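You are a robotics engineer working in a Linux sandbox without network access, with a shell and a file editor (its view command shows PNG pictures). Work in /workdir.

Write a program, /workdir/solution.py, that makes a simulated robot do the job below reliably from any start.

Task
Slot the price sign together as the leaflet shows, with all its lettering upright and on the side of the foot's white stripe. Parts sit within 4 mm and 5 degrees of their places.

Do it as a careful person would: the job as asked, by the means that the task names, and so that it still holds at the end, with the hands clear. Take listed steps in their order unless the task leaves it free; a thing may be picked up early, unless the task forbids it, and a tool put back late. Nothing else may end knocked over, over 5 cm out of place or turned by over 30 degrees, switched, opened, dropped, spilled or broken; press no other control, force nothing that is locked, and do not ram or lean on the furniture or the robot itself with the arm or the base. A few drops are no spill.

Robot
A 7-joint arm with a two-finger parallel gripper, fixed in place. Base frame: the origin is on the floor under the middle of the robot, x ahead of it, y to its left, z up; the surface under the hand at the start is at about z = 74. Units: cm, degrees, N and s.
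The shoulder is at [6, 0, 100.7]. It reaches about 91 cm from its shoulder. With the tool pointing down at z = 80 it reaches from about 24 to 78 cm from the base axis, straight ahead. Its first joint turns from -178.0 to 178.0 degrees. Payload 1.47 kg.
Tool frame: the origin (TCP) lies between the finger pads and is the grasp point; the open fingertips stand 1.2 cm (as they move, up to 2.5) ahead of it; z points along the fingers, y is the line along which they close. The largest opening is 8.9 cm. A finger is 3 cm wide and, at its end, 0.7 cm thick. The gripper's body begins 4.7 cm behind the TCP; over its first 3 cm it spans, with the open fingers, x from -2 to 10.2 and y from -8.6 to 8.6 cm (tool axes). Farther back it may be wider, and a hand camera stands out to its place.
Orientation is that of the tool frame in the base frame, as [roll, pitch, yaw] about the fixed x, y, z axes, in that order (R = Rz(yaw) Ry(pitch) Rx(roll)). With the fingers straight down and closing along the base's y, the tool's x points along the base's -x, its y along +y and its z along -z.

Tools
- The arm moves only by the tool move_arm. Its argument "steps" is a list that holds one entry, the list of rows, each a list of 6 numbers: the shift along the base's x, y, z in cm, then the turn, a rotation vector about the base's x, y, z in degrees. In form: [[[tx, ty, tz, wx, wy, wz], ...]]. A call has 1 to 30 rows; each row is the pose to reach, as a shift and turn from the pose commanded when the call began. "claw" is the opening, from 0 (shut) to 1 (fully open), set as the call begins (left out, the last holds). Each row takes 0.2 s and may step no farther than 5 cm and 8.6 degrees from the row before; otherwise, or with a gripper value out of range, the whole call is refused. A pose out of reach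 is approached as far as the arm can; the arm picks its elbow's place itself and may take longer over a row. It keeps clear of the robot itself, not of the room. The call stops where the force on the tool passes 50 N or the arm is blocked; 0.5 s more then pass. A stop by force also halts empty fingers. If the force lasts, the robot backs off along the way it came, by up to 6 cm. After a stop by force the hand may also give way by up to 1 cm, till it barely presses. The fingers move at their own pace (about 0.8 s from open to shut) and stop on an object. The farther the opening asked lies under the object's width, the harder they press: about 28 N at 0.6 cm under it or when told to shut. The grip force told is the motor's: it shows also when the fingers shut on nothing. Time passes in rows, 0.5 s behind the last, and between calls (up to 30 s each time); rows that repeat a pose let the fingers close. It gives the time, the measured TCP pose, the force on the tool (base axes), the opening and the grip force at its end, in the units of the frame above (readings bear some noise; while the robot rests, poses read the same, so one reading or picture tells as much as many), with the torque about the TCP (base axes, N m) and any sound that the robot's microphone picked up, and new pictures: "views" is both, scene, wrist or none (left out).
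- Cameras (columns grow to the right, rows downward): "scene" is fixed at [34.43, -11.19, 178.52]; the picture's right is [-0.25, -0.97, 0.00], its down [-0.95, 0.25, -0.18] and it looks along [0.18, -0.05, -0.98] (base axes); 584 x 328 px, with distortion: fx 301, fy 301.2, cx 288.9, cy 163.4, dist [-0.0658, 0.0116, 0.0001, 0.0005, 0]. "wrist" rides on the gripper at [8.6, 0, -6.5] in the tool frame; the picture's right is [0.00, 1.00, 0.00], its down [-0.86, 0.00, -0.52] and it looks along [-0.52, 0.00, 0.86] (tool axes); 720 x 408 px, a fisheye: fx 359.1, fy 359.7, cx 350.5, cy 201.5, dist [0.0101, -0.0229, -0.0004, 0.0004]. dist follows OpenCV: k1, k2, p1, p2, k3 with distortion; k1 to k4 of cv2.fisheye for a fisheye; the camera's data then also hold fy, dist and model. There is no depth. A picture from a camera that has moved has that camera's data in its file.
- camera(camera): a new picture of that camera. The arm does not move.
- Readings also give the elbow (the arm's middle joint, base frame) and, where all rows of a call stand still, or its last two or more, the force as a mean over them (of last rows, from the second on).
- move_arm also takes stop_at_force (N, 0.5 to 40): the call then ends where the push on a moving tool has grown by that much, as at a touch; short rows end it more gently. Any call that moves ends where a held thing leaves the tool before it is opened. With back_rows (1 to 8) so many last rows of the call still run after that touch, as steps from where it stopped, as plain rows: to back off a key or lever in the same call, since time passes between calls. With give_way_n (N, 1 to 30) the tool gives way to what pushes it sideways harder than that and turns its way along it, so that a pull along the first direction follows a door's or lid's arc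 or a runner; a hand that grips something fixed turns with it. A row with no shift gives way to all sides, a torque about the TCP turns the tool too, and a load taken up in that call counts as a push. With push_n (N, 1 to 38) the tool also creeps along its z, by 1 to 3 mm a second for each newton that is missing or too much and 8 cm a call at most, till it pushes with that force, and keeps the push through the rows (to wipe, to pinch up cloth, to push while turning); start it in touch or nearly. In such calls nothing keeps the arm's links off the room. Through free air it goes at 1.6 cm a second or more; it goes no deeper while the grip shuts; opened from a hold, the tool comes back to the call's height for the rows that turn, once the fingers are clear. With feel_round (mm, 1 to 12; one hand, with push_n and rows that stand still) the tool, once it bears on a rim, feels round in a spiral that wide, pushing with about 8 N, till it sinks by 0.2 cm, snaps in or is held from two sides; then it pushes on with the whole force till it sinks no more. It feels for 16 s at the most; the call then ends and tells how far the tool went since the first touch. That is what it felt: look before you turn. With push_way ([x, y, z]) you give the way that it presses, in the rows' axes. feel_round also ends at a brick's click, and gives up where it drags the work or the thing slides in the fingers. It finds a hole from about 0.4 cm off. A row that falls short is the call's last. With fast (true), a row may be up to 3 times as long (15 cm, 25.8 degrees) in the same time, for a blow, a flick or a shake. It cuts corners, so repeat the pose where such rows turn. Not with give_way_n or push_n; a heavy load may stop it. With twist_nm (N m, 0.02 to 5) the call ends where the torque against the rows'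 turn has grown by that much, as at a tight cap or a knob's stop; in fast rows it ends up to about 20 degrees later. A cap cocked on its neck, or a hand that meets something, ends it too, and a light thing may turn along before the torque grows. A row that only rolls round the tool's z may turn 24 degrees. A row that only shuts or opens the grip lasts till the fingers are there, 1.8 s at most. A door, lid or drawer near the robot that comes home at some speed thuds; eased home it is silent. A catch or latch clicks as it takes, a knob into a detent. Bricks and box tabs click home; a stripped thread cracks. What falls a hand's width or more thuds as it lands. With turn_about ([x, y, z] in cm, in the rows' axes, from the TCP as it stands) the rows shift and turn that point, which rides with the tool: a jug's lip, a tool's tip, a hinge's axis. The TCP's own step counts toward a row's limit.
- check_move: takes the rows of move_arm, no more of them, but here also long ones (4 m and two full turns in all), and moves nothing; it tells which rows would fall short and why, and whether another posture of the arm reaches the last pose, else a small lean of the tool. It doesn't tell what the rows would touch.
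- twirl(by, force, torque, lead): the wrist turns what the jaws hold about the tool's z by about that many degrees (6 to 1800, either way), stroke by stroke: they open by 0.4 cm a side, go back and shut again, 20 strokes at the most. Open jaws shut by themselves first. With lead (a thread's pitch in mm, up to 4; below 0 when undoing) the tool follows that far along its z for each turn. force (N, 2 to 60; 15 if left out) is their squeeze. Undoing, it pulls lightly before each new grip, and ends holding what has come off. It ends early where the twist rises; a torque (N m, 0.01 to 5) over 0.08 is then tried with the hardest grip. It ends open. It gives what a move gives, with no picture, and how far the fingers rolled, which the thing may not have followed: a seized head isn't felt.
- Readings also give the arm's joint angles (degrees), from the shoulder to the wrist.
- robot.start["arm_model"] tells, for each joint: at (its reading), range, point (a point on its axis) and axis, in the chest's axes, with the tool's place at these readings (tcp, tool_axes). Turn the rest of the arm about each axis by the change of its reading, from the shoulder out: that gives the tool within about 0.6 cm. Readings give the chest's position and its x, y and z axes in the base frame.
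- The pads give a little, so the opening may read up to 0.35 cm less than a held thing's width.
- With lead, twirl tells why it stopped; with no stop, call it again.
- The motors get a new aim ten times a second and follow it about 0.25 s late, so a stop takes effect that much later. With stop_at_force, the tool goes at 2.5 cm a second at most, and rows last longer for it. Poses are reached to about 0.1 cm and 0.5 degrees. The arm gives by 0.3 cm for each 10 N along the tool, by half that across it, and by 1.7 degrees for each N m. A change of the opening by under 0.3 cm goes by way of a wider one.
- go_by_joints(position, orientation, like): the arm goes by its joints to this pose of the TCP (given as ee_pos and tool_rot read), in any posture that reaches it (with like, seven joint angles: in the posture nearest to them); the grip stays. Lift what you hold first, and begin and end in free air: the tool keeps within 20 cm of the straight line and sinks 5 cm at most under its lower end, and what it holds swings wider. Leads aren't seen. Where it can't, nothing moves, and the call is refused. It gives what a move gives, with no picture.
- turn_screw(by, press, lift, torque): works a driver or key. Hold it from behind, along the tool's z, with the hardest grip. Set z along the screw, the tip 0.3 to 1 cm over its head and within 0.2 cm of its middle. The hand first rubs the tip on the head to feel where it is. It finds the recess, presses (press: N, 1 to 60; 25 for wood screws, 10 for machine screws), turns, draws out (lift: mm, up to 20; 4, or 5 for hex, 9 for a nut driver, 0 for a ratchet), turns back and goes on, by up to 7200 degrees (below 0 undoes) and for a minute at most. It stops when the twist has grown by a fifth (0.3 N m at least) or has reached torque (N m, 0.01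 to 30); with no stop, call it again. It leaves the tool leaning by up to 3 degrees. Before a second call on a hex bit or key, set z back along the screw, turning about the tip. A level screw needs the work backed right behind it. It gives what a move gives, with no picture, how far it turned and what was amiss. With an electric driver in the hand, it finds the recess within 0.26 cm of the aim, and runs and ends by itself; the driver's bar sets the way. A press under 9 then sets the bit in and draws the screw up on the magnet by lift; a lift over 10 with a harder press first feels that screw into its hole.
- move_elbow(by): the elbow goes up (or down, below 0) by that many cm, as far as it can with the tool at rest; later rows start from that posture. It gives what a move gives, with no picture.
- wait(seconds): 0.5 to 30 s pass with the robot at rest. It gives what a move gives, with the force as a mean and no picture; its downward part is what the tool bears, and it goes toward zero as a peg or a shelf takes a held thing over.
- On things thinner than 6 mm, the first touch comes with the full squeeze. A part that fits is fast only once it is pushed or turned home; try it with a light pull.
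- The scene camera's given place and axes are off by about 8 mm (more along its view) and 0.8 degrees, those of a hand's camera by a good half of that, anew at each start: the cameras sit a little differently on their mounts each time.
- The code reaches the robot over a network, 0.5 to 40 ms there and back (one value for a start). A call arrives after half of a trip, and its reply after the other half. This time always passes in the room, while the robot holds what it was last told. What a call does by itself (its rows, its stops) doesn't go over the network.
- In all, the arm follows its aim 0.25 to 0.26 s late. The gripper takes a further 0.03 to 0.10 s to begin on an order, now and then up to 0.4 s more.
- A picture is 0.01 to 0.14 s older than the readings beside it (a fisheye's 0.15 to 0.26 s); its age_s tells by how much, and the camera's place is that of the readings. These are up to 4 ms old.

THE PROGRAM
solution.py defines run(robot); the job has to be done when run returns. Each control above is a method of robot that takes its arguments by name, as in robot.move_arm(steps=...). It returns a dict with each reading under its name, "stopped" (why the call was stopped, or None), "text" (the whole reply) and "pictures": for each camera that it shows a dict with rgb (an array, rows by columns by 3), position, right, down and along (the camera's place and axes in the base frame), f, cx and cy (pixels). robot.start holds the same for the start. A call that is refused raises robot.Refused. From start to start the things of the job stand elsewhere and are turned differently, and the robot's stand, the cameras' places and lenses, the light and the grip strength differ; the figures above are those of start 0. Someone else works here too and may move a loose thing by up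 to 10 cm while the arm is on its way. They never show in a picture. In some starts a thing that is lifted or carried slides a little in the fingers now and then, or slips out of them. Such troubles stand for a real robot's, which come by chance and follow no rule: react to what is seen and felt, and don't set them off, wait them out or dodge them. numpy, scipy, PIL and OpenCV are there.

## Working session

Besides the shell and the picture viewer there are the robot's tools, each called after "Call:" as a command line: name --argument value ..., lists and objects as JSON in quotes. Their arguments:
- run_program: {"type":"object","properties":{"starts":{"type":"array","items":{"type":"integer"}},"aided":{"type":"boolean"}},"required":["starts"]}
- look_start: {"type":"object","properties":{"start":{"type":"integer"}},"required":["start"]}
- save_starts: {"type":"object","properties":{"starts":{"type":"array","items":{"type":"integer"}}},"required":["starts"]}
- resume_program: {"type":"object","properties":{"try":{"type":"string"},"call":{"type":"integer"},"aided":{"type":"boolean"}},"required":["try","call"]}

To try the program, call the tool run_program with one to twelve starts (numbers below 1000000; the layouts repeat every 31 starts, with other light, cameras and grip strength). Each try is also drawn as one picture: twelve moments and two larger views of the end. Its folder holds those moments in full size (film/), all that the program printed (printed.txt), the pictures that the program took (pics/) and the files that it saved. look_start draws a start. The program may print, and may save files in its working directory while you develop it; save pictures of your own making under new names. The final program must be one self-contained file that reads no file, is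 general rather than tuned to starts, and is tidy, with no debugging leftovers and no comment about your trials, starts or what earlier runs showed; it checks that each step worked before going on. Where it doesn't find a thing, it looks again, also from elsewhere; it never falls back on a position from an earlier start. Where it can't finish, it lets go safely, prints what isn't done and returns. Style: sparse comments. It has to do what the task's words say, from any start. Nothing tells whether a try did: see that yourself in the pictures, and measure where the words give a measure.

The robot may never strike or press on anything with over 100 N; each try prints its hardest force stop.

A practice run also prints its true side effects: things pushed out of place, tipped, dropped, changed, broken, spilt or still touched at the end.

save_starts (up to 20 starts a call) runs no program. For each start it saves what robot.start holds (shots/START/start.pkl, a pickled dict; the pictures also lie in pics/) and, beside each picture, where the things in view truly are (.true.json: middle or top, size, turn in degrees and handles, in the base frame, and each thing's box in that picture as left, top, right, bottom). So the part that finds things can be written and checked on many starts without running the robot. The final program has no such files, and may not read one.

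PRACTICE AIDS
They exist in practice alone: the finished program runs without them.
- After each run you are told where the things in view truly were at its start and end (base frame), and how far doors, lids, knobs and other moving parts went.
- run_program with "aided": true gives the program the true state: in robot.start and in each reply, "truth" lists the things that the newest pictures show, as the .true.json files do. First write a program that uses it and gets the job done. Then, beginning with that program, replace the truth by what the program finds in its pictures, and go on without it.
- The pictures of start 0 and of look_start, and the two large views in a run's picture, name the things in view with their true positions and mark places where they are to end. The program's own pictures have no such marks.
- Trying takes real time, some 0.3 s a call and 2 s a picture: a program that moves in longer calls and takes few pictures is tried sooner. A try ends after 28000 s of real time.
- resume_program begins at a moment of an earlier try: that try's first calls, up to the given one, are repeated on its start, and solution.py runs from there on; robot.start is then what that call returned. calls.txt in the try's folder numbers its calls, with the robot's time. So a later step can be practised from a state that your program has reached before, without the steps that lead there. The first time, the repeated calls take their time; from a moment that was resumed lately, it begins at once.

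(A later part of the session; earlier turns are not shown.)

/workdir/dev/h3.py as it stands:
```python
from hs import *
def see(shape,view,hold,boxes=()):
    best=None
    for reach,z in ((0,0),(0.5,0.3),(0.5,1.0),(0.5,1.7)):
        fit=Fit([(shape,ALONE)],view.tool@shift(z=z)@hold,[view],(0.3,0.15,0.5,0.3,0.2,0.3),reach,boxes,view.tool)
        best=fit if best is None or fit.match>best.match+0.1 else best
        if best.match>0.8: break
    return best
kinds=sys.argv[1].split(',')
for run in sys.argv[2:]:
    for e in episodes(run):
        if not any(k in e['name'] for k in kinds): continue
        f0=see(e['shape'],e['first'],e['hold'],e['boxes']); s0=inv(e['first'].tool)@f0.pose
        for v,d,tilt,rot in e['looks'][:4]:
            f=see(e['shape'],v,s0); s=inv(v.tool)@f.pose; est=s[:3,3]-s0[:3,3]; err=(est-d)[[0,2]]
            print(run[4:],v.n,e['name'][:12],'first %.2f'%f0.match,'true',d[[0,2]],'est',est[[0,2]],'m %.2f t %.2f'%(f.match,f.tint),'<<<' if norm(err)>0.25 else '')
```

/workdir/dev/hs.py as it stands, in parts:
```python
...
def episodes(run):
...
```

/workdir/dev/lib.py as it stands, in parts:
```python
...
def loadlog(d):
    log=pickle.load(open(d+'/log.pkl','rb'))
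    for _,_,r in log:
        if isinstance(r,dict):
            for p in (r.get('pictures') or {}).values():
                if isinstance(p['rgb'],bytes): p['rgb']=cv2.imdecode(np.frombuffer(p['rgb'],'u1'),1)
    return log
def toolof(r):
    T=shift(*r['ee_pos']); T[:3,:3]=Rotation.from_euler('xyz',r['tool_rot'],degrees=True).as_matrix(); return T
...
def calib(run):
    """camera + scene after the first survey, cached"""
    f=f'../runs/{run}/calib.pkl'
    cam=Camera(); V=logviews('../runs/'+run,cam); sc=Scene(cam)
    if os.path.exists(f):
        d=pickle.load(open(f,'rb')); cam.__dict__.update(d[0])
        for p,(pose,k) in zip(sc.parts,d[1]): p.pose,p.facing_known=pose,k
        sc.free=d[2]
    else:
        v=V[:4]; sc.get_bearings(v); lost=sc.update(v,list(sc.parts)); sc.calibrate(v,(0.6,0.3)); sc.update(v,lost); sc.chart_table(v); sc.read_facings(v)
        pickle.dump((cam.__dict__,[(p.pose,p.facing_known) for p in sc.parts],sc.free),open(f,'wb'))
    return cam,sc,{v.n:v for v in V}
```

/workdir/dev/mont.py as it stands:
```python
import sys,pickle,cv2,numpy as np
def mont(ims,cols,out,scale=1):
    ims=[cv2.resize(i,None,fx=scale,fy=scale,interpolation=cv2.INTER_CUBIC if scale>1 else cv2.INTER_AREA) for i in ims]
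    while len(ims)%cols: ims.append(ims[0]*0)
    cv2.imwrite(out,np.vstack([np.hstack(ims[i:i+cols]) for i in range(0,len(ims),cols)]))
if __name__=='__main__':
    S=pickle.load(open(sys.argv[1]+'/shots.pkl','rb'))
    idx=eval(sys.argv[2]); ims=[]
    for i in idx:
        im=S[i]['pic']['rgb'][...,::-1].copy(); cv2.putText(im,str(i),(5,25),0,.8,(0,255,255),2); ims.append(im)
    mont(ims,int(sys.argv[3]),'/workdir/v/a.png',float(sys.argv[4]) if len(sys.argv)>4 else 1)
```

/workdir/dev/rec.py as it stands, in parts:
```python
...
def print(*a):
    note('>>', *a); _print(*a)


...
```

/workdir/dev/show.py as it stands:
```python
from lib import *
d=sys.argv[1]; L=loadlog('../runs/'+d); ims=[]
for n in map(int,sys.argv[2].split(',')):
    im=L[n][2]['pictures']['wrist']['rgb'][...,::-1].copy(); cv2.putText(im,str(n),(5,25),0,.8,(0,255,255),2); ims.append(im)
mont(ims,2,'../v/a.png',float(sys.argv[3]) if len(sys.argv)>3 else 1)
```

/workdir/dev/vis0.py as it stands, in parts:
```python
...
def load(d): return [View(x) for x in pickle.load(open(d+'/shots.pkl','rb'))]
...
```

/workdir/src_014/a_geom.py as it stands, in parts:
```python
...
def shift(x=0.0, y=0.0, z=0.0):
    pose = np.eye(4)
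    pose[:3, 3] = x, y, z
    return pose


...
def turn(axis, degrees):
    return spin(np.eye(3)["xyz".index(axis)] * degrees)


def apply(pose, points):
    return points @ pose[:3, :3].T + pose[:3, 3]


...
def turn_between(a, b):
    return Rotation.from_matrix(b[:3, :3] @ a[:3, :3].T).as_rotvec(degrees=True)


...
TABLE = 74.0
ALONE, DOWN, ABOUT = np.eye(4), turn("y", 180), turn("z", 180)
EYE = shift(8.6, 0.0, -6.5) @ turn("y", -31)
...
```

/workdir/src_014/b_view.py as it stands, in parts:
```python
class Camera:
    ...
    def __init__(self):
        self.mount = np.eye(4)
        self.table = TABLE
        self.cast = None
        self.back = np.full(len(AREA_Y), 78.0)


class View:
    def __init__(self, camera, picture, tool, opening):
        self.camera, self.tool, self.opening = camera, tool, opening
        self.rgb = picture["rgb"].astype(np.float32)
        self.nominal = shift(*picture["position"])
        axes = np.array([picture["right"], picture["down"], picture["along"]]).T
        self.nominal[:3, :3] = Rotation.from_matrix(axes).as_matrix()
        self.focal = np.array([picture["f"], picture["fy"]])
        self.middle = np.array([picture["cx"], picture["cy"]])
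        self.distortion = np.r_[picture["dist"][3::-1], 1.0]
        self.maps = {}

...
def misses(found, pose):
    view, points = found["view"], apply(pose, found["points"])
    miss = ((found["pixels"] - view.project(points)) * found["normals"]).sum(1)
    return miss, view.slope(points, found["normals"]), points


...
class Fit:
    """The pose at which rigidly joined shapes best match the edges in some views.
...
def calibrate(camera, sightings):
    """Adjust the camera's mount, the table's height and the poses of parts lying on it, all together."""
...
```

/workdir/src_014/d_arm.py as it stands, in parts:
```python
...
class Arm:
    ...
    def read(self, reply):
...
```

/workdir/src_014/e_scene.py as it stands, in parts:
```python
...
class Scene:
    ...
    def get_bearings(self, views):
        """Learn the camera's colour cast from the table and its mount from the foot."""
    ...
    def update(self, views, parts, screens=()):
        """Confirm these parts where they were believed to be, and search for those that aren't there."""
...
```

View /workdir/v/a.png

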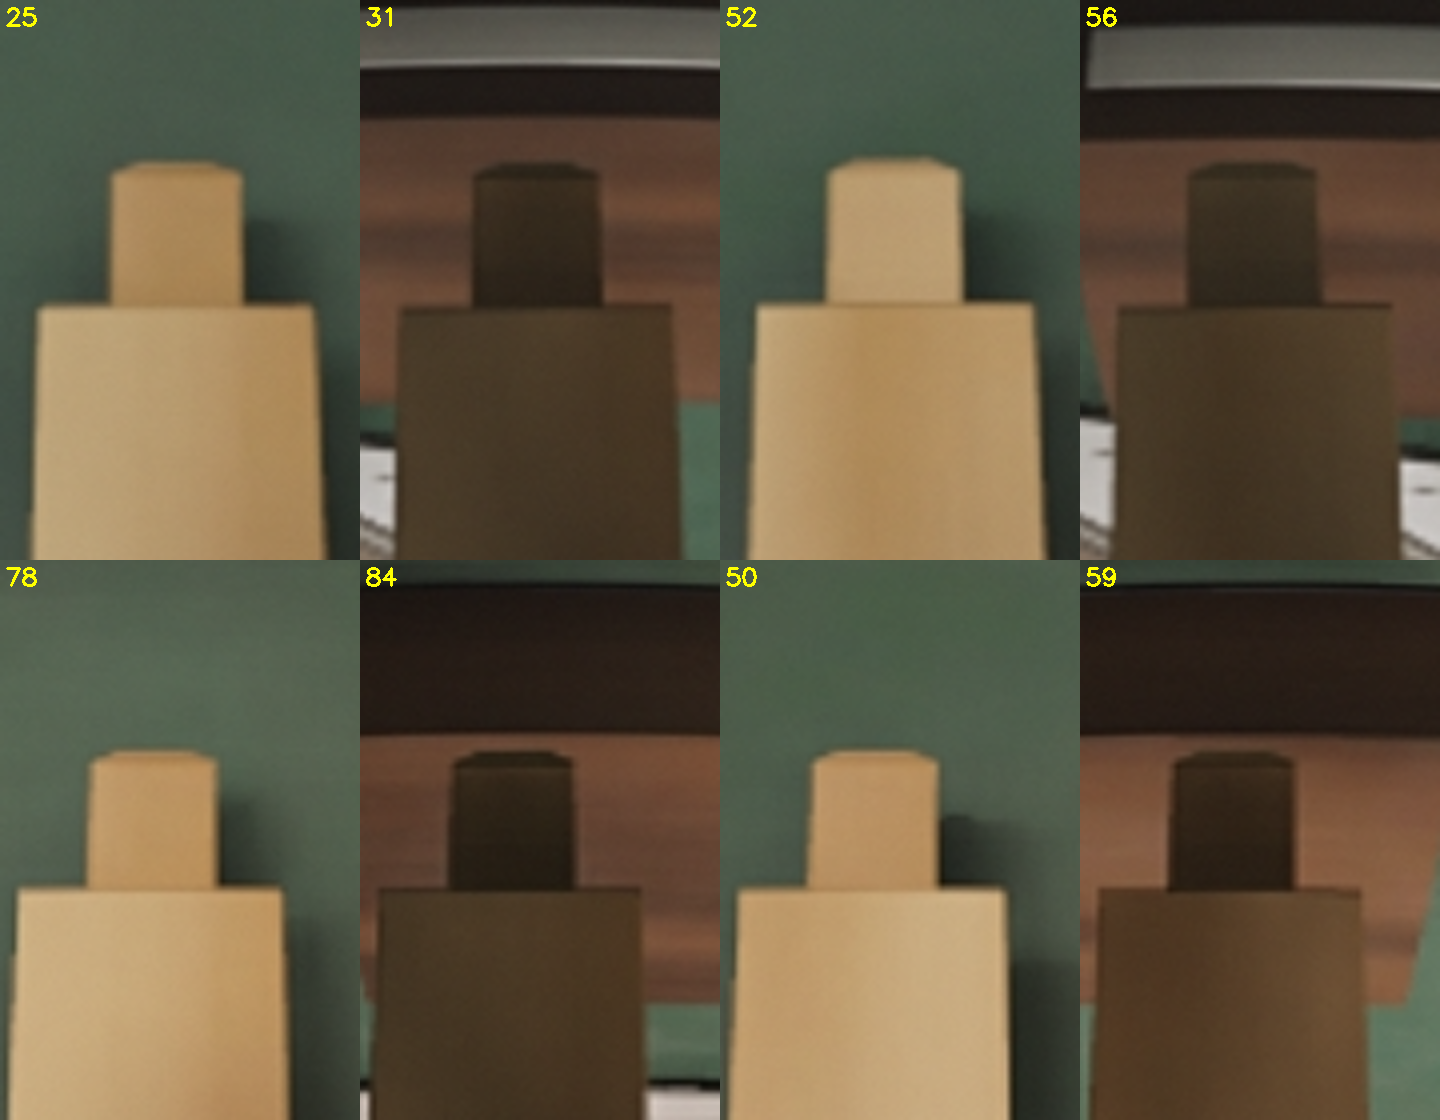

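```bash
cd /workdir/dev && cat > h4.py <<'EOF'
from hs import *
e=episodes('015_start8')[0]
def see(shape,view,hold,boxes=()):
    return Fit([(shape,ALONE)],view.tool@hold,[view],(0.3,0.15,0.5,0.3,0.2,0.3),0,boxes,view.tool)
f0=see(e['shape'],e['first'],e['hold']); s0=inv(e['first'].tool)@f0.pose
v=e['looks'][0][0]; f=see(e['shape'],v,s0)
for g in (f0,f):
    F=g.found[0]; m,sl,P=misses(F,g.pose); print(g.change)
    tr=abs(F['normals'][:,1])>0.7
    print(np.c_[F['points'][tr],F['pixels'][tr],m[tr],F['weight'][tr],F['trust'][tr]])
    print(np.c_[F['points'][~tr],F['pixels'][~tr],m[~tr],F['weight'][~tr]][::6])
EOF
python3 h4.py
```

```text
[ 0.06  0.03 -0.09  0.14  0.01 -0.15]
[[ -1.05   1.1   -7.   318.71 106.17   0.84   1.     1.  ]
 [ -0.79   1.1   -7.   326.17 106.04   0.82   1.     1.  ]
 [ -0.53   1.1   -7.   333.65 106.59   0.15   1.     1.  ]
 [ -0.26   1.1   -7.   341.14 106.85  -0.21   1.     1.  ]
 [  0.     1.1   -7.   348.63 106.83  -0.27   1.     1.  ]
 [  0.26   1.1   -7.   356.12 106.87  -0.35   1.     1.  ]
 [  0.53   1.1   -7.   363.6  106.78  -0.27   1.     1.  ]
 [  0.79   1.1   -7.   371.07 106.03   0.49   1.     1.  ]
 [  1.05   1.1   -7.   378.52 106.04   0.51   1.     1.  ]
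 [ -0.28   0.63  -8.9  340.95  70.02  -0.21   1.     1.  ]
 [ -0.14   0.63  -8.9  344.59  70.04  -0.27   1.     1.  ]
 [  0.     0.63  -8.9  348.23  70.09  -0.35   1.     1.  ]
 [  0.14   0.63  -8.9  351.87  70.1   -0.38   1.     1.  ]
 [  0.28   0.63  -8.9  355.51  70.11  -0.41   1.     1.  ]]
[[ -1.2    1.1   -6.85 314.   110.85   0.4    1.  ]
 [ -1.2    1.1   -5.36 313.1  150.33   0.16   1.  ]
 [ -1.2    1.1   -3.86 311.74 193.5    0.62   1.  ]
 [ -1.2    1.1   -2.37 311.5  239.58   0.3    1.  ]
 [ -1.2    1.1   -0.87 312.12 287.27  -0.47   1.  ]
 [ -1.2    1.1    0.62 312.   334.97  -0.04   1.  ]
 [ -1.2    1.1    2.12 312.37 381.03   0.34   0.56]
 [  1.2    1.1   -6.35 383.93 122.99   0.35   1.  ]
 [  1.2    1.1   -4.86 385.15 163.72  -0.27   1.  ]
 [  1.2    1.1   -3.36 386.78 207.91  -0.3    1.  ]
 [ -0.6    0.8   -8.2  332.58  82.73  -0.31   1.  ]
 [  0.6    0.8   -8.2  364.92  82.46   0.42   1.  ]]
[-0.22 -0.01  0.04 -0.02 -0.01 -0.03]
[[ -1.05   1.1   -7.   318.76 105.99   0.99   1.     1.  ]
 [ -0.79   1.1   -7.   326.19 105.85   0.98   1.     1.  ]
 [ -0.53   1.1   -7.   333.66 107.43  -0.73   1.     1.  ]
 [ -0.26   1.1   -7.   341.11 106.99  -0.4    1.     1.  ]
 [  0.     1.1   -7.   348.57 106.94  -0.42   1.     1.  ]
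 [  0.26   1.1   -7.   356.03 106.79  -0.33   1.     1.  ]
 [  0.53   1.1   -7.   363.48 106.84  -0.41   1.     1.  ]
 [  0.79   1.1   -7.   370.92 104.97   1.46   1.     1.  ]
 [  1.05   1.1   -7.   378.35 105.02   1.44   1.     1.  ]
 [ -0.28   0.63  -8.9  340.91  70.15  -0.23   1.     1.  ]
 [ -0.14   0.63  -8.9  344.53  70.07  -0.2    1.     1.  ]
 [  0.     0.63  -8.9  348.16  70.12  -0.28   1.     1.  ]
 [  0.14   0.63  -8.9  351.79  70.09  -0.28   1.     1.  ]
 [  0.28   0.63  -8.9  355.42  70.12  -0.32   1.     1.  ]]
[[ -1.2    1.1   -6.85 313.93 110.79   0.49   1.  ]
 [ -1.2    1.1   -5.36 313.19 150.09   0.13   1.  ]
 [ -1.2    1.1   -3.86 312.11 193.07   0.34   1.  ]
 [ -1.2    1.1   -2.37 311.75 238.95   0.18   1.  ]
 [ -1.2    1.1   -0.87 312.16 286.47  -0.36   0.88]
 [ -1.2    1.1    0.62 312.97 334.03  -0.84   0.63]
 [ -1.2    1.1    2.12 312.83 380.01   0.07   0.98]
 [  1.2    1.1   -6.35 383.45 122.84   0.04   1.  ]
 [  1.2    1.1   -4.86 385.01 163.37  -0.27   1.  ]
 [  1.2    1.1   -3.36 386.89 207.36  -0.07   1.  ]
 [  1.2    1.1    2.62 390.74 393.8    0.66   1.  ]
 [ -0.6    0.8   -7.44 332.2  100.13  -0.19   1.  ]
 [  0.6    0.8   -7.44 365.05  99.84   0.12   1.  ]]
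```

```bash
cd /workdir/dev && cat > h5.py <<'EOF'
from hs import *
cam,sc,V=calib('015_start8'); L=loadlog('../runs/015_start8')
for n,v in list(V.items())[:14]:
    M=inv(v.tool)@v.nominal; p=L[n][2]['pictures']['wrist']
    print(n,M[:3,3],turn_between(EYE@turn('z',90),M),p['position'],p['right'],p['along'],L[n][2]['ee_pos'],L[n][2]['tool_rot'])
print({k:v for k,v in p.items() if k!='rgb'})
EOF
python3 h5.py
```

```text
2 [ 8.76  0.01 -6.67] [ 0.01 -0.11  0.02] [ 60.08  14.01 118.24] [ 0. -1. -0.] [-0.  0. -1.] [55.99, 14.01, 108.02] [180.0, -30.9, 0.2]
4 [ 8.76 -0.01 -6.71] [ 0.07 -0.13 -0.02] [ 58.09 -33.98 118.24] [ 0. -1. -0.] [-0.01  0.   -1.  ] [53.98, -33.97, 108.0] [-179.9, -30.7, -0.1]
6 [ 8.63 -0.04 -6.72] [-0.01 -0.17 -0.  ] [ 55.08 -36.08 106.22] [-1. -0.  0.] [-0.    0.52 -0.86] [55.0, -27.45, 99.5] [179.8, 0.0, -89.9]
8 [ 8.67  0.06 -6.72] [-0.01 -0.13  0.01] [ 50.09  10.   106.2 ] [ 0.94 -0.34 -0.  ] [-0.18 -0.49 -0.85] [47.06, 1.85, 99.51] [-179.9, 0.2, 70.1]
10 [ 8.73  0.06 -6.68] [ 0.05 -0.16 -0.03] [65.38 -7.65 95.8 ] [ 0.94 -0.34  0.  ] [ 0.  0. -1.] [63.97, -11.4, 85.57] [179.9, -31.2, 70.1]
14 [ 8.7  -0.04 -6.71] [ 0.01 -0.17  0.02] [65.38 -7.09 95.44] [-0.94 -0.34 -0.  ] [-0.  0. -1.] [63.97, -3.34, 85.21] [180.0, -31.0, -70.0]
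20 [ 8.76 -0.   -6.63] [-0.   -0.15  0.05] [ 63.84 -30.89  95.76] [ 0.09 -1.    0.  ] [ 0.24  0.02 -0.97] [62.34, -31.05, 84.88] [179.9, -45.0, 5.5]
25 [ 8.75 -0.01 -6.65] [ 0.01 -0.16  0.02] [ 63.62 -30.93  88.03] [ 0.09 -1.    0.  ] [ 0.24  0.02 -0.97] [62.15, -31.09, 77.14] [179.9, -45.0, 5.5]
31 [ 8.52 -0.01 -6.65] [-0.01 -0.09  0.05] [ 47.62 -18.82  88.31] [-0.36  0.93 -0.  ] [ 0.91  0.35 -0.24] [57.63, -14.97, 89.65] [-179.8, 45.1, -158.9]
43 [ 8.56 -0.06 -6.69] [-0.02 -0.21  0.03] [ 51.05 -22.43 108.22] [-0.72  0.69 -0.  ] [ 0.45  0.46 -0.76] [57.61, -15.55, 102.95] [-179.9, 9.0, -133.9]
45 [ 8.76  0.01 -6.65] [ 0.04 -0.15  0.04] [ 62.59 -37.24  95.8 ] [-0.02 -1.   -0.  ] [ 0.24 -0.   -0.97] [61.14, -37.18, 84.9] [-179.9, -45.2, -1.5]
52 [ 8.75 -0.02 -6.66] [ 0.04 -0.17  0.02] [ 62.61 -37.05  87.94] [-0.03 -1.   -0.  ] [ 0.24 -0.01 -0.97] [61.11, -37.03, 77.05] [-180.0, -44.9, -1.7]
56 [ 8.54 -0.02 -6.65] [-0.05 -0.13 -0.01] [ 50.1  -25.88  87.91] [-0.35  0.94 -0.  ] [ 0.91  0.34 -0.24] [60.15, -22.11, 89.28] [-179.9, 45.2, -159.5]
66 [ 8.51 -0.01 -6.64] [-0.   -0.15  0.03] [ 56.94 -22.98  83.79] [-0.35  0.94  0.  ] [ 0.93  0.35 -0.14] [66.8, -19.29, 86.17] [179.7, 50.7, -159.7]
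{'position': array([ 56.94, -22.98,  83.79]), 'right': array([-0.35,  0.94,  0.  ]), 'down': array([0.13, 0.05, 0.99]), 'along': array([ 0.93,  0.35, -0.14]), 'f': 359.1, 'cx': 350.5, 'cy': 201.5, 'fy': 359.7, 'dist': array([ 0.01, -0.02, -0.  ,  0.  ]), 'model': 'fisheye', 'age_s': 0.258}
```

```bash
cd /workdir/dev && cat > h6.py <<'EOF'
from lib import *
for run in sys.argv[1:]:
    L=pickle.load(open('../runs/'+run+'/log.pkl','rb')); A=[];b=[]; Z=[]
    for n,(name,kw,r) in enumerate(L):
        if isinstance(r,dict) and 'ee_pos' in r and 'wrist' in (r.get('pictures') or {}):
            T=toolof(r); p=r['pictures']['wrist']; A.append(np.c_[T[:3,:3],np.eye(3)]); b.append(p['position']-T[:3,3])
            Z.append(np.array(r['chest position']))
    A=np.vstack(A); b=np.concatenate(b); x=np.linalg.lstsq(A,b,rcond=None)[0]
    # truth y in hand against base offset
    B=[];c=[]
    for n,(name,kw,r) in enumerate(L):
        if isinstance(r,dict) and r.get('truth') and 'ee_pos' in r and r['finger_force']>15 and r['gripper_width']>0.5 and r.get('pictures'):
            T=toolof(r); t=min(r['truth'],key=lambda t:norm(np.array(t['centre'])-T[:3,3])); p=apply(inv(T),np.array(t['centre']))
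            if norm(p)<6: B.append(T[:2,1]); c.append(p[1])
    y=np.linalg.lstsq(np.array(B),np.array(c),rcond=None)[0]
    print(run,'mount',x[:3],'base offset',x[3:],'res %.3f'%np.std(A@x-b),'chest',np.mean(Z,0),'truth-vs-tool xy',y)
EOF
python3 h6.py 015_start8 014_start{0,3,4,5,6,7,10,11,12,14}
```

```text
015_start8 mount [ 8.64  0.   -6.62] base offset [0.07 0.   0.1 ] res 0.014 chest [ -0.01  -0.02 100.71] truth-vs-tool xy [-0.  0.]
014_start0 mount [ 8.58 -0.   -6.53] base offset [ 0.06 -0.04  0.1 ] res 0.017 chest [ -0.01   0.   100.68] truth-vs-tool xy [-0.02 -0.01]
014_start3 mount [ 8.65 -0.   -6.62] base offset [-0.06 -0.03  0.1 ] res 0.015 chest [ -0.01   0.02 100.7 ] truth-vs-tool xy [0.02 0.01]
014_start4 mount [ 8.64  0.   -6.61] base offset [-0.04  0.03  0.08] res 0.016 chest [ -0.01  -0.01 100.69] truth-vs-tool xy [-0.01 -0.02]
014_start5 mount [ 8.65  0.   -6.62] base offset [0.01 0.05 0.07] res 0.015 chest [  0.01   0.01 100.71] truth-vs-tool xy [ 0.   -0.01]
014_start6 mount [ 8.64 -0.   -6.63] base offset [-0.02  0.05  0.07] res 0.017 chest [ -0.01   0.   100.71] truth-vs-tool xy [-0.  0.]
014_start7 mount [ 8.64  0.   -6.62] base offset [-0.02  0.06  0.09] res 0.015 chest [  0.    0.  100.7] truth-vs-tool xy [0.01 0.01]
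014_start10 mount [ 8.13 -0.   -5.79] base offset [-0.05 -0.03  0.08] res 0.017 chest [ -0.01   0.   100.68] truth-vs-tool xy [0.01 0.01]
014_start11 mount [ 8.64 -0.   -6.62] base offset [-0.05 -0.    0.07] res 0.017 chest [  0.01   0.   100.7 ] truth-vs-tool xy [-0.  0.]
014_start12 mount [ 8.64  0.   -6.61] base offset [-0.01  0.07  0.11] res 0.014 chest [  0.     0.   100.71] truth-vs-tool xy [-0.  0.]
014_start14 mount [ 8.64  0.   -6.62] base offset [-0.03 -0.06  0.09] res 0.015 chest [  0.     0.   100.69] truth-vs-tool xy [0.   0.01]
```

```bash
cd /workdir && python3 - <<'EOF'
import re
p='src/b_view.py'; s=open(p).read()
s=s.replace('''        self.mount = np.eye(4)
        self.table = TABLE
''','''        self.offset, self.mount = None, np.eye(4)
        self.table = TABLE
''')
s=s.replace('''        self.nominal = shift(*picture["position"])
''','''        if camera.offset is None:
            camera.offset = apply(inv(tool), picture["position"])
        self.nominal = shift(*apply(tool, camera.offset))
''')
open(p,'w').write(s)
p='dev/lib.py'; s=open(p).read()
s=s.replace("v=V[:4]; sc.get_bearings(v); lost=sc.update(v,list(sc.parts)); sc.calibrate(v,(0.6,0.3));","v=V[:4]; sc.get_bearings(v); lost=sc.update(v,list(sc.parts)); sc.calibrate(V[:6],(0.6,0.3));")
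open(p,'w').write(s)
EOF
rm runs/*/calib.pkl; cd dev; OMP_NUM_THREADS=1 python3 h3.py upright 015_start{3,9,10,11,13,8} & OMP_NUM_THREADS=1 python3 h3.py slat,header 014_start{0,3,4,5,6,7,10,11,12,14} > /tmp/h3.txt; wait; wc -l /tmp/h3.txt; grep "<<<\|m 0.[0-6]" /tmp/h3.txt
```

```text
start3 28 grooved upri first 0.96 true [0.14 0.2 ] est [0.13 0.27] m 0.94 t 1.00 
start3 55 grooved upri first 0.90 true [-0.04  0.29] est [-0.14  0.32] m 0.96 t 1.00 
start3 83 grooved upri first 0.92 true [0.06 0.03] est [-0.02  0.  ] m 1.00 t 0.94 
start3 85 grooved upri first 0.92 true [0.03 0.06] est [-0.02  0.03] m 0.81 t 0.88 
start3 87 grooved upri first 0.92 true [-0.    0.04] est [-0.09  0.15] m 0.99 t 1.00 
start3 89 grooved upri first 0.92 true [0.04 0.03] est [-0.05  0.04] m 0.91 t 0.98 
start9 30 grooved upri first 1.00 true [0.17 0.38] est [0.21 0.23] m 1.00 t 1.00 
start9 37 grooved upri first 1.00 true [0.2  0.31] est [0.21 0.21] m 0.88 t 1.00 
start9 50 grooved upri first 1.00 true [0.33 0.45] est [0.35 0.38] m 0.99 t 1.00 
start9 61 grooved upri first 1.00 true [0.32 0.49] est [0.31 0.44] m 0.69 t 1.00 
start10 27 grooved upri first 1.00 true [0.22 0.33] est [0.18 0.3 ] m 1.00 t 1.00 
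start10 34 grooved upri first 1.00 true [0.27 0.36] est [0.14 0.35] m 1.00 t 1.00 
start10 44 grooved upri first 1.00 true [0.26 0.26] est [0.19 0.34] m 1.00 t 1.00 
start10 50 grooved upri first 1.00 true [0.25 0.26] est [0.2  0.31] m 1.00 t 1.00 
start10 81 grooved upri first 0.99 true [-0.23  0.17] est [-0.13  0.19] m 1.00 t 1.00 
start10 116 grooved upri first 0.99 true [0.19 0.22] est [0.22 0.18] m 0.94 t 1.00 
start10 128 grooved upri first 0.99 true [0.35 0.32] est [0.34 0.42] m 0.69 t 1.00 
start11 43 grooved upri first 1.00 true [ 0.04 -0.06] est [0.03 0.14] m 0.84 t 1.00 
start11 73 grooved upri first 1.00 true [-0.01  0.02] est [0.04 0.09] m 0.82 t 1.00 
start11 81 grooved upri first 1.00 true [-0.02  0.03] est [-0.01  0.1 ] m 0.67 t 1.00 
start11 103 grooved upri first 0.93 true [0.   0.07] est [-0.02  0.05] m 0.82 t 1.00 
start13 27 grooved upri first 0.97 true [0.3  0.46] est [0.32 0.43] m 1.00 t 1.00 
start13 35 grooved upri first 0.97 true [0.28 0.43] est [0.28 0.39] m 0.70 t 1.00 
start13 59 grooved upri first 1.00 true [-0.05  0.01] est [0.01 0.04] m 1.00 t 1.00 
start13 84 grooved upri first 0.99 true [0.01 0.04] est [-0.    0.09] m 1.00 t 1.00 
start8 31 grooved upri first 1.00 true [ 0.01 -0.02] est [0.   0.05] m 1.00 t 1.00 
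start8 56 grooved upri first 1.00 true [-0.03  0.02] est [-0.02  0.06] m 1.00 t 1.00 
start8 66 grooved upri first 1.00 true [0.2  0.19] est [0.18 0.17] m 0.69 t 1.00 
start8 79 grooved upri first 1.00 true [0.25 0.21] est [0.13 0.22] m 0.68 t 1.00 
start8 82 grooved upri first 1.00 true [0.18 0.39] est [0.1  0.46] m 1.00 t 1.00 
91 /tmp/h3.txt
start5 111 blue name sl first 1.00 true [0.05 0.89] est [0.01 0.38] m 0.83 t 1.00 <<<
start10 267 yellow name  first 1.00 true [-0.02  0.86] est [-0.28  1.15] m 0.51 t 0.91 <<<
start11 230 red name sla first 1.00 true [-0.01  0.25] est [-0.17  0.08] m 0.34 t 0.23 
start11 246 red name sla first 1.00 true [0.02 0.24] est [0.21 0.45] m 0.20 t 0.26 <<<
start12 184 red price sl first 1.00 true [0.06 0.06] est [-0.14 -0.33] m 0.25 t 0.01 <<<
start12 254 header rail first 0.97 true [-0.29  0.49] est [0.   0.48] m 0.90 t 0.85 <<<
start12 256 header rail first 0.97 true [-0.31  0.48] est [0.   0.49] m 0.97 t 0.88 <<<
```

```bash
cd /workdir/runs; f(){ awk -v a=$2 -v b=$3 '/^   #[0-9]/{n=substr($1,2)+0} n>=a&&n<=b' $1/trace.txt | sed -E 's/\[-?[0-9]+(, -?[0-9]+){6}\]//; s/stopped in row ([0-9]+).*/STOP/; s/np.float64//g' | cut -c1-150; }; f 014_start11 218 250; echo; f 014_start12 250 275; cd ../dev; python3 show.py 014_start11 218,230,246,286
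```

```text
   #218 427.6 move [56.85, 5.27, 101.09] [-179.9, -0.1, 48.9]  F [0.31, 0.12, 0.1] w 0.82 PIC  
held red name slat [-0.02 -0.11 -0.03  0.07  0.02  0.11] 158 1.00 0.83 px 4.7
SLID ((0.11654434649029413), (0.13417096137662565))
sign [-0.03 -0.03 -0.    0.    0.    0.03] 707 0.90 0.77
   #219 429.1 move [62.89, 0.12, 98.69] [179.9, 0.1, 49.3]  F [-0.4, 0.4, 0.4] w 0.82   
   #220 430.0 move [63.02, 0.02, 98.68] [-180.0, 0.1, 49.3]  F [-1.3, 1.0, 0.4] w 0.82   
   #221 430.9 move [63.16, -0.05, 98.57] [-180.0, 0.1, 49.3]  F [0.2, 0.1, -1.1] w 0.82   
   #222 431.8 move [63.09, -0.13, 98.67] [-180.0, 0.1, 49.3]  F [0.0, 0.7, -0.4] w 0.82   
   #223 432.7 move [63.18, -0.04, 98.63] [-180.0, 0.1, 49.3]  F [0.1, 0.6, -0.6] w 0.82   
   #224 434.4 move [63.22, -0.15, 97.32] [-180.0, 0.1, 49.3]  F [0.5, 0.0, 0.0] w 0.82   
lower [ 0.16 -0.11 10.59] [0.5 0.  0. ] False
   #225 438.9 move [62.96, -0.13, 87.16] [-180.0, 0.1, 49.3]  F [0.1, -0.2, 0.7] w 0.82   
lower [-0.1  -0.09  0.43] [ 0.1 -0.2  0.7] False
   #226 440.2 move [63.01, -0.13, 87.03] [-180.0, 0.0, 49.3]  F [0.2, -0.4, 1.3] w 0.82  STOP
lower [-0.04 -0.08  0.3 ] [ 0.2 -0.4  1.3] True
   #227 441.5 move [63.14, -0.21, 87.0] [-180.0, 0.0, 49.3]  F [-1.72, -0.08, 4.9] w 0.82   
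  push [-1.72 -0.08  4.9 ]
   #228 442.4 move [63.05, -0.17, 87.01] [-180.0, 0.0, 49.3]  F [1.1, 0.9, 2.3] w 0.82   
   #229 443.4 move [63.12, -0.21, 87.01] [180.0, 0.0, 49.2]  F [-1.1, -0.2, 1.4] w 0.82  STOP
lower [ 0.07 -0.16  0.28] [-1.1 -0.2  1.4] True
   #230 444.6 move [63.15, -0.2, 87.01] [179.9, 0.0, 49.3]  F [-1.13, -0.19, 3.81] w 0.82 PIC  
  push [-1.13 -0.19  3.81]
   #231 445.5 move [63.15, -0.2, 87.01] [179.9, 0.0, 49.3]  F [0.3, 0.6, 3.6] w 0.82   
held red name slat [ 0.01  0.01  0.34 -0.   -2.42  0.11] 34 1.00 1.00 px 0.4
   #232 446.7 move [63.09, -0.13, 87.01] [179.7, 0.0, 49.3]  F [0.3, -0.6, 0.5] w 0.82  STOP
lower [ 0.06 -0.1   0.28] [ 0.3 -0.6  0.5] True
   #233 448.0 move [63.04, -0.11, 87.0] [179.5, 0.0, 49.3]  F [-0.73, -0.62, 4.35] w 0.82   
  push [-0.73 -0.62  4.35]
   #234 448.9 move [62.99, -0.12, 87.0] [179.5, -0.1, 49.4]  F [0.1, 0.7, 2.0] w 0.82   
   #235 450.4 move [62.97, -0.23, 99.61] [179.9, 0.1, 49.3]  F [-0.1, -0.5, 0.1] w 0.82   
   #236 452.0 move [56.81, 4.91, 101.07] [-179.8, 0.0, 49.3]  F [-0.29, 0.3, -0.47] w 0.82 PIC  
held red name slat [ 0.01  0.02  0.27  0.06  0.1  -0.06] 167 1.00 0.85 px 2.6
sign [ 0.01 -0.04 -0.    0.   -0.    0.1 ] 702 0.92 0.78
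   #237 453.5 move [62.93, -0.3, 98.45] [-179.9, 0.0, 49.3]  F [0.4, -0.3, 0.0] w 0.82   
   #238 454.4 move [63.03, -0.0, 98.67] [-179.8, 0.0, 49.3]  F [-0.2, 0.1, -0.1] w 0.82   
   #239 455.3 move [63.1, -0.07, 98.57] [-179.8, 0.0, 49.3]  F [0.0, 0.2, -0.5] w 0.82   
   #240 457.0 move [63.19, 0.05, 97.5] [-179.8, 0.0, 49.3]  F [0.3, 0.5, -0.2] w 0.82   
lower [ 0.11  0.15 10.77] [ 0.3  0.5 -0.2] False
   #241 461.6 move [63.04, -0.08, 87.62] [-179.9, 0.0, 49.3]  F [0.3, 0.0, -1.0] w 0.82   
lower [-0.04  0.01  0.89] [ 0.3  0.  -1. ] False
   #242 462.8 move [63.1, -0.03, 87.01] [-179.9, 0.0, 49.3]  F [0.5, -0.3, 0.3] w 0.82  STOP
lower [0.02 0.06 0.28] [ 0.5 -0.3  0.3] True
   #243 464.1 move [63.19, -0.08, 86.98] [-179.9, 0.0, 49.3]  F [-1.0, -0.29, 4.45] w 0.82   
  push [-1.   -0.29  4.45]
   #244 465.0 move [63.11, -0.04, 87.01] [180.0, 0.0, 49.3]  F [0.5, -0.6, 3.2] w 0.82   
   #245 466.1 move [63.12, -0.04, 87.02] [-179.9, 0.0, 49.3]  F [-0.1, 0.0, 1.5] w 0.82  STOP
lower [0.04 0.05 0.29] [-0.1  0.   1.5] True
   #246 467.2 move [63.3, -0.09, 87.0] [-179.9, 0.0, 49.3]  F [-1.96, -1.38, 4.89] w 0.82 PIC  
  push [-1.96 -1.38  4.89]
   #247 468.2 move [63.1, -0.11, 87.01] [-179.9, 0.0, 49.3]  F [0.1, 0.4, 2.7] w 0.82   
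held red name slat [ 0.01  0.    0.14 -0.   -0.49  0.23] 27 1.00 1.00 px 0.6
   #248 469.3 move [63.07, -0.13, 87.01] [-179.8, 0.0, 49.3]  F [-0.8, -0.5, 1.0] w 0.82  STOP
lower [-0.01 -0.03  0.28] [-0.8 -0.5  1. ] True
   #249 470.6 move [63.06, -0.11, 87.01] [-180.0, 0.0, 49.3]  F [-0.26, -0.38, 4.45] w 0.82   
  push [-0.26 -0.38  4.45]
   #250 471.5 move [63.04, -0.07, 86.98] [-180.0, 0.0, 49.3]  F [-0.5, -0.6, 4.1] w 0.82   

   #250 480.7 move [58.72, -11.8, 99.9] [-179.8, 0.3, 104.7]  F [0.39, -0.23, -2.46] w 3.01 PIC  
held header [-0.    0.08  0.04  0.02 -0.18  0.12] 58 0.91 0.91 px 6.2
SLID ((0.08999800072342425), (0.2171235838573066))
sign [ 0.09  0.09 -0.   -0.   -0.   -0.08] 826 0.90 0.36
   #251 483.4 go_b [66.43, -5.82, 105.53] [-180.0, -15.8, 89.9]  F [-0.4, -0.7, -2.7] w 3.01   
   #252 484.5 move [66.42, -5.84, 105.54] [-180.0, -15.7, 90.0]  F [0.18, 0.02, -2.63] w 3.01 PIC  
   #253 499.8 go_b [56.01, 14.02, 107.98] [-179.9, -30.8, 0.1]  F [0.6, -1.4, -3.8] w 3.01   
   #254 500.9 move [56.02, 14.0, 107.97] [-179.9, -30.8, 0.1]  F [0.01, 0.26, -2.71] w 3.01 PIC  
   #255 503.4 go_b [53.99, -34.07, 107.96] [-180.0, -31.3, -0.4]  F [0.6, 0.5, -2.3] w 3.01   
   #256 504.6 move [54.03, -34.04, 107.97] [-180.0, -31.2, 0.1]  F [0.02, -0.04, -2.68] w 3.01 PIC  
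   #257 507.6 go_b [55.03, -27.4, 100.19] [-179.9, 0.1, -89.8]  F [-0.8, 0.3, -2.7] w 3.01   
   #258 508.8 move [55.02, -27.38, 100.17] [-179.9, 0.1, -89.7]  F [0.12, -0.07, -2.68] w 3.01 PIC  
   #259 512.0 go_b [47.09, 1.99, 100.12] [180.0, 0.1, 69.7]  F [0.1, 0.2, -3.1] w 3.01   
   #260 513.1 move [47.06, 1.91, 100.15] [180.0, 0.0, 70.2]  F [0.14, -0.11, -2.68] w 3.01 PIC  
survey [('foot', (array([66.44, -9.65, 75.53]), 105)), ('blue nam', (array([ 67.39, -13.27,  79.23]), 105)), ('blue pri', (array([64.46, -2.15, 79.23]
mount [-0.15 -0.31 -0.63] [-0.43  0.15 -0.2 ] 74.12910675989197
   #261 533.1 go_b [58.68, -11.67, 100.12] [-179.9, 0.0, 104.6]  F [-0.6, 0.0, -3.0] w 3.01   
   #262 534.2 move [58.66, -11.74, 99.95] [-179.9, 0.0, 105.1]  F [0.56, 0.3, -2.57] w 3.01 PIC  
held header [0.01 0.04 0.85 0.04 3.4  0.53] 73 0.81 0.97 px 9.4
SLID ((0.8553943044693596), (3.4401413859484453))
sign [ 0.04  0.01 -0.   -0.   -0.   -0.03] 806 0.91 0.34
   #263 535.7 move [66.35, -9.62, 98.47] [179.9, 3.0, 105.6]  F [-0.3, -0.7, 0.9] w 3.01   
   #264 536.6 move [66.27, -9.62, 98.37] [179.8, 3.0, 105.6]  F [-0.1, 0.5, 1.0] w 3.01   
   #265 538.4 move [66.27, -9.5, 97.29] [179.7, 3.0, 105.6]  F [-0.9, -0.2, 2.7] w 3.01   
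lower [-0.01  0.09  1.34] [-0.9 -0.2  2.7] False
   #266 539.4 move [66.31, -9.54, 97.17] [179.8, 3.2, 105.6]  F [-0.5, 0.2, 1.1] w 3.01  STOP
lower [0.03 0.03 1.22] [-0.5  0.2  1.1] True
   #267 540.8 move [66.29, -9.55, 97.16] [179.6, 3.2, 105.5]  F [-0.25, -0.44, 3.87] w 3.01   
  push [-0.25 -0.44  3.87]
   #268 541.7 move [66.29, -9.56, 97.17] [179.7, 3.2, 105.5]  F [0.6, 0.2, 3.2] w 3.01   
   #269 542.7 move [66.3, -9.56, 97.17] [179.8, 3.2, 105.6]  F [-0.5, 0.6, 0.6] w 3.01  STOP
lower [0.02 0.01 1.22] [-0.5  0.6  0.6] True
   #270 543.8 move [66.26, -9.57, 97.16] [179.6, 3.2, 105.5]  F [0.09, -0.17, 4.06] w 3.01 PIC  
  push [ 0.09 -0.17  4.06]
   #271 544.7 move [66.27, -9.56, 97.16] [179.8, 3.2, 105.5]  F [0.6, -1.1, 3.0] w 3.01   
held header [ 0.01 -0.04  0.18 -0.08  4.23 -0.56] 82 0.93 0.95 px 12.1
SLID ((0.1883755356719333), (4.26301951739214))
   #272 546.0 move [66.27, -9.57, 97.16] [179.6, 3.4, 105.4]  F [0.2, -0.6, 0.8] w 3.01  STOP
lower [-0.07  0.14  1.03] [ 0.2 -0.6  0.8] True
   #273 547.4 move [66.33, -9.59, 97.15] [179.6, 3.4, 105.3]  F [-0.66, -0.15, 4.13] w 3.01   
  push [-0.66 -0.15  4.13]
   #274 548.3 move [66.26, -9.58, 97.15] [179.7, 3.3, 105.3]  F [0.4, -0.8, 2.8] w 3.01   
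   #275 549.5 move [66.28, -9.57, 97.15] [179.8, 3.3, 105.3]  F [-1.0, -0.4, 0.5] w 3.01  STOP
lower [-0.08  0.15  1.02] [-1.  -0.4  0.5] True
```

View /workdir/v/a.png

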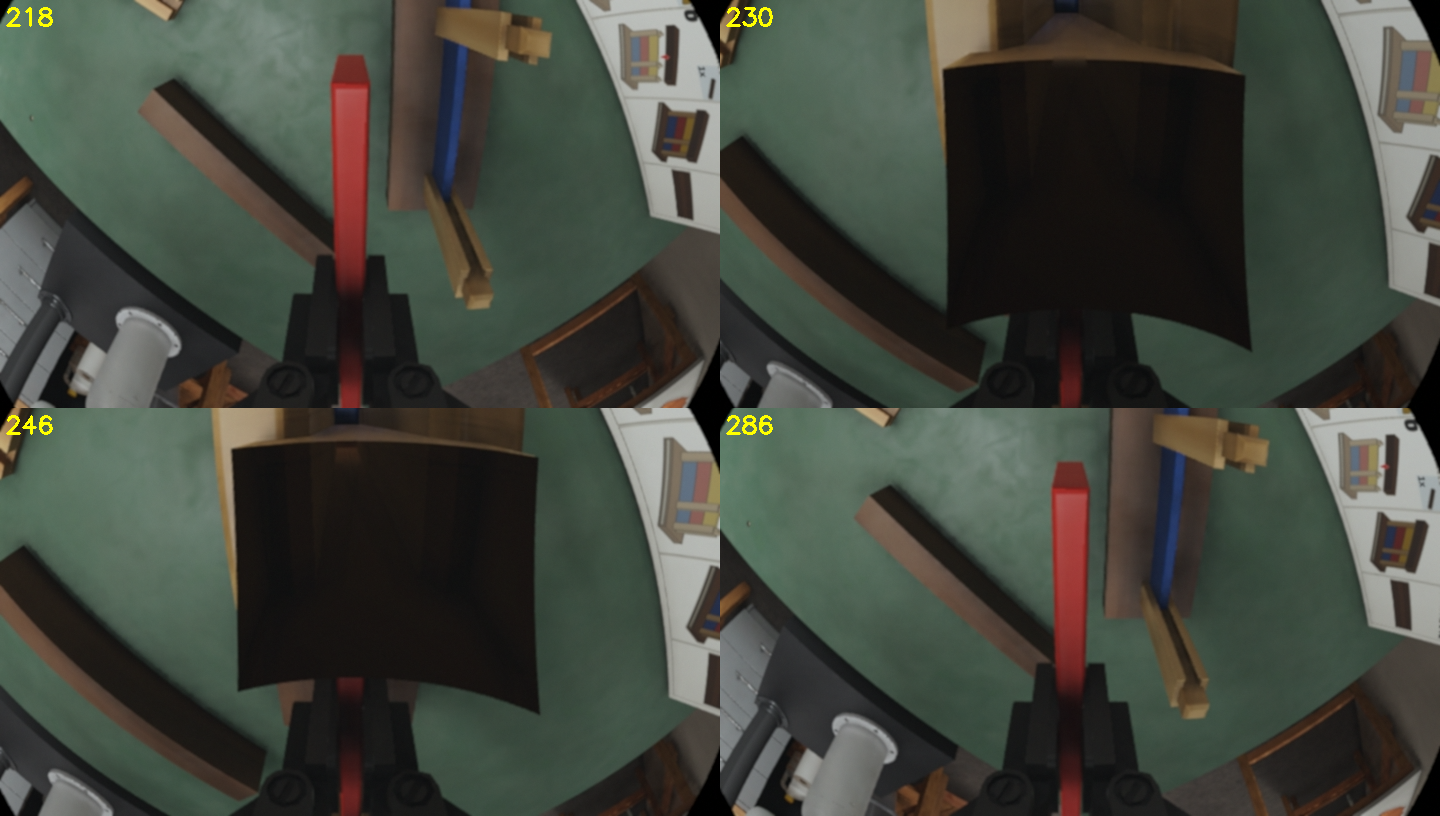

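```bash
cd /workdir/dev && cat > e3.py <<'EOF'
from lib import *
rows=[]
for run in sys.argv[1:]:
    L=pickle.load(open('../runs/'+run+'/log.pkl','rb')); aim=None; hist=[]
    for n,(name,kw,r) in enumerate(L):
        if not(isinstance(r,dict) and 'ee_pos' in r): continue
        p=np.array(r['ee_pos'])
        if name=='go_by_joints': aim=np.array(kw['position']); st=None
        elif name=='move_arm': st=np.array(kw['steps'][0][-1]); aim=aim+st[:3] if aim is not None else None
        else: aim=p; continue
        if r['stopped']: aim=p; hist=[]; continue
        free=norm(np.array(r.get('mean force',r['force']))[:2])<1.6
        hist.append((st,p-aim,kw,free))
        if st is not None and len(hist)>1 and free:
            d=norm(st[:3]); kind='look' if kw.get('views') and d>0 else 'zero' if d==0 else 'trim' if d<0.7 else 'down1.3' if abs(st[2]+1.3)<1e-6 else 'guarded' if kw.get('stop_at_force') else 'long'
            rows.append((kind,hist[-1][1],hist[-2][1],np.mean([h[1] for h in hist[-4:-1]],0),st[:3]))
for k in ('long','look','zero','trim','down1.3','guarded'):
    R=[r for r in rows if r[0]==k]; e=np.array([r[1] for r in R]); p=np.array([r[2] for r in R]); m=np.array([r[3] for r in R])
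    print(k,len(R),'mean',e.mean(0).round(3),'sd',e.std(0).round(3),'minus prev',(e-p).std(0).round(3),'minus mean of 3',(e-m).std(0).round(3),'slope',[round(np.polyfit(p[:,i],e[:,i],1)[0],2) for i in range(3)])
EOF
python3 - <<'EOF'
import subprocess
print(subprocess.run("cd /workdir/dev; sed -i 's/^rows=\\[\\]/np.set_printoptions(precision=3); rows=[]/' e3.py; python3 e3.py 014_start0 014_start3 014_start4 014_start5 014_start6 014_start7 014_start10 014_start14",shell=True,capture_output=True,text=True).stdout)
EOF
```

```text
long 464 mean [-0.026  0.014 -0.008] sd [0.131 0.124 0.125] minus prev [0.107 0.106 0.111] minus mean of 3 [0.118 0.11  0.118] slope [np.float64(0.78), np.float64(0.78), np.float64(0.74)]
look 384 mean [-0.004  0.002  0.004] sd [0.065 0.062 0.057] minus prev [0.072 0.074 0.065] minus mean of 3 [0.07 0.07 0.07] slope [np.float64(0.19), np.float64(0.2), np.float64(0.17)]
zero 101 mean [ 0.009 -0.008  0.002] sd [0.059 0.058 0.055] minus prev [0.017 0.019 0.025] minus mean of 3 [0.03  0.034 0.033] slope [np.float64(0.96), np.float64(0.94), np.float64(0.83)]
trim 422 mean [-0.003  0.005  0.016] sd [0.12  0.122 0.111] minus prev [0.054 0.057 0.079] minus mean of 3 [0.059 0.066 0.078] slope [np.float64(0.82), np.float64(0.87), np.float64(0.69)]
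down1.3 69 mean [ 0.002  0.008 -0.003] sd [0.051 0.042 0.054] minus prev [0.063 0.053 0.071] minus mean of 3 [0.064 0.056 0.077] slope [np.float64(0.24), np.float64(0.32), np.float64(0.18)]
guarded 142 mean [-0.005 -0.008  0.008] sd [0.089 0.078 0.092] minus prev [0.086 0.074 0.106] minus mean of 3 [0.081 0.077 0.099] slope [np.float64(0.56), np.float64(0.57), np.float64(0.18)]
```

```bash
cd /workdir/dev && cat > e4.py <<'EOF'
from lib import *
np.set_printoptions(precision=3); R={}
for run in sys.argv[1:]:
    L=pickle.load(open('../runs/'+run+'/log.pkl','rb')); aim=None; t=None
    for n,(name,kw,r) in enumerate(L):
        if not(isinstance(r,dict) and 'ee_pos' in r): continue
        p=np.array(r['ee_pos'])
        if name=='go_by_joints': aim=np.array(kw['position']); t=None; continue
        if name!='move_arm': aim=p; continue
        st=np.array(kw['steps'][0][-1]); aim=aim+st[:3]; d=norm(st[:3]); e=p-aim
        if r['stopped']: aim=p; t=None; continue
        if kw.get('stop_at_force'):
            if t is not None and norm(r['force'][:2])<2: R.setdefault(('down1.3' if abs(st[2]+1.3)<1e-6 else 'approach')+(' lean' if abs(r['tool_rot'][1])>25 else ''),[]).append(np.r_[t,e,first])
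            t=None
        elif d>0.7: t=np.zeros(3); first=e
        elif t is not None: t=t+st[:3]
for k,v in R.items():
    v=np.array(v); rms=lambda a:np.sqrt((a**2).mean(0))
    print(k,len(v),'first err',rms(v[:,6:]),'trim',rms(v[:,:3]),'raw',rms(v[:,3:6]),'with trim',rms(v[:,:3]+v[:,3:6]))
EOF
python3 e4.py $(ls ../runs | grep "^01[345]")
```

```text
approach lean 75 first err [0.12  0.146 0.162] trim [0.1   0.103 0.087] raw [0.118 0.108 0.092] with trim [0.113 0.124 0.099]
approach 99 first err [0.097 0.11  0.102] trim [0.075 0.096 0.067] raw [0.106 0.095 0.089] with trim [0.107 0.1   0.1  ]
down1.3 lean 25 first err [0.098 0.101 0.103] trim [0.049 0.079 0.084] raw [0.063 0.042 0.073] with trim [0.072 0.06  0.11 ]
down1.3 76 first err [0.121 0.138 0.125] trim [0.068 0.063 0.073] raw [0.057 0.047 0.06 ] with trim [0.075 0.071 0.079]
```

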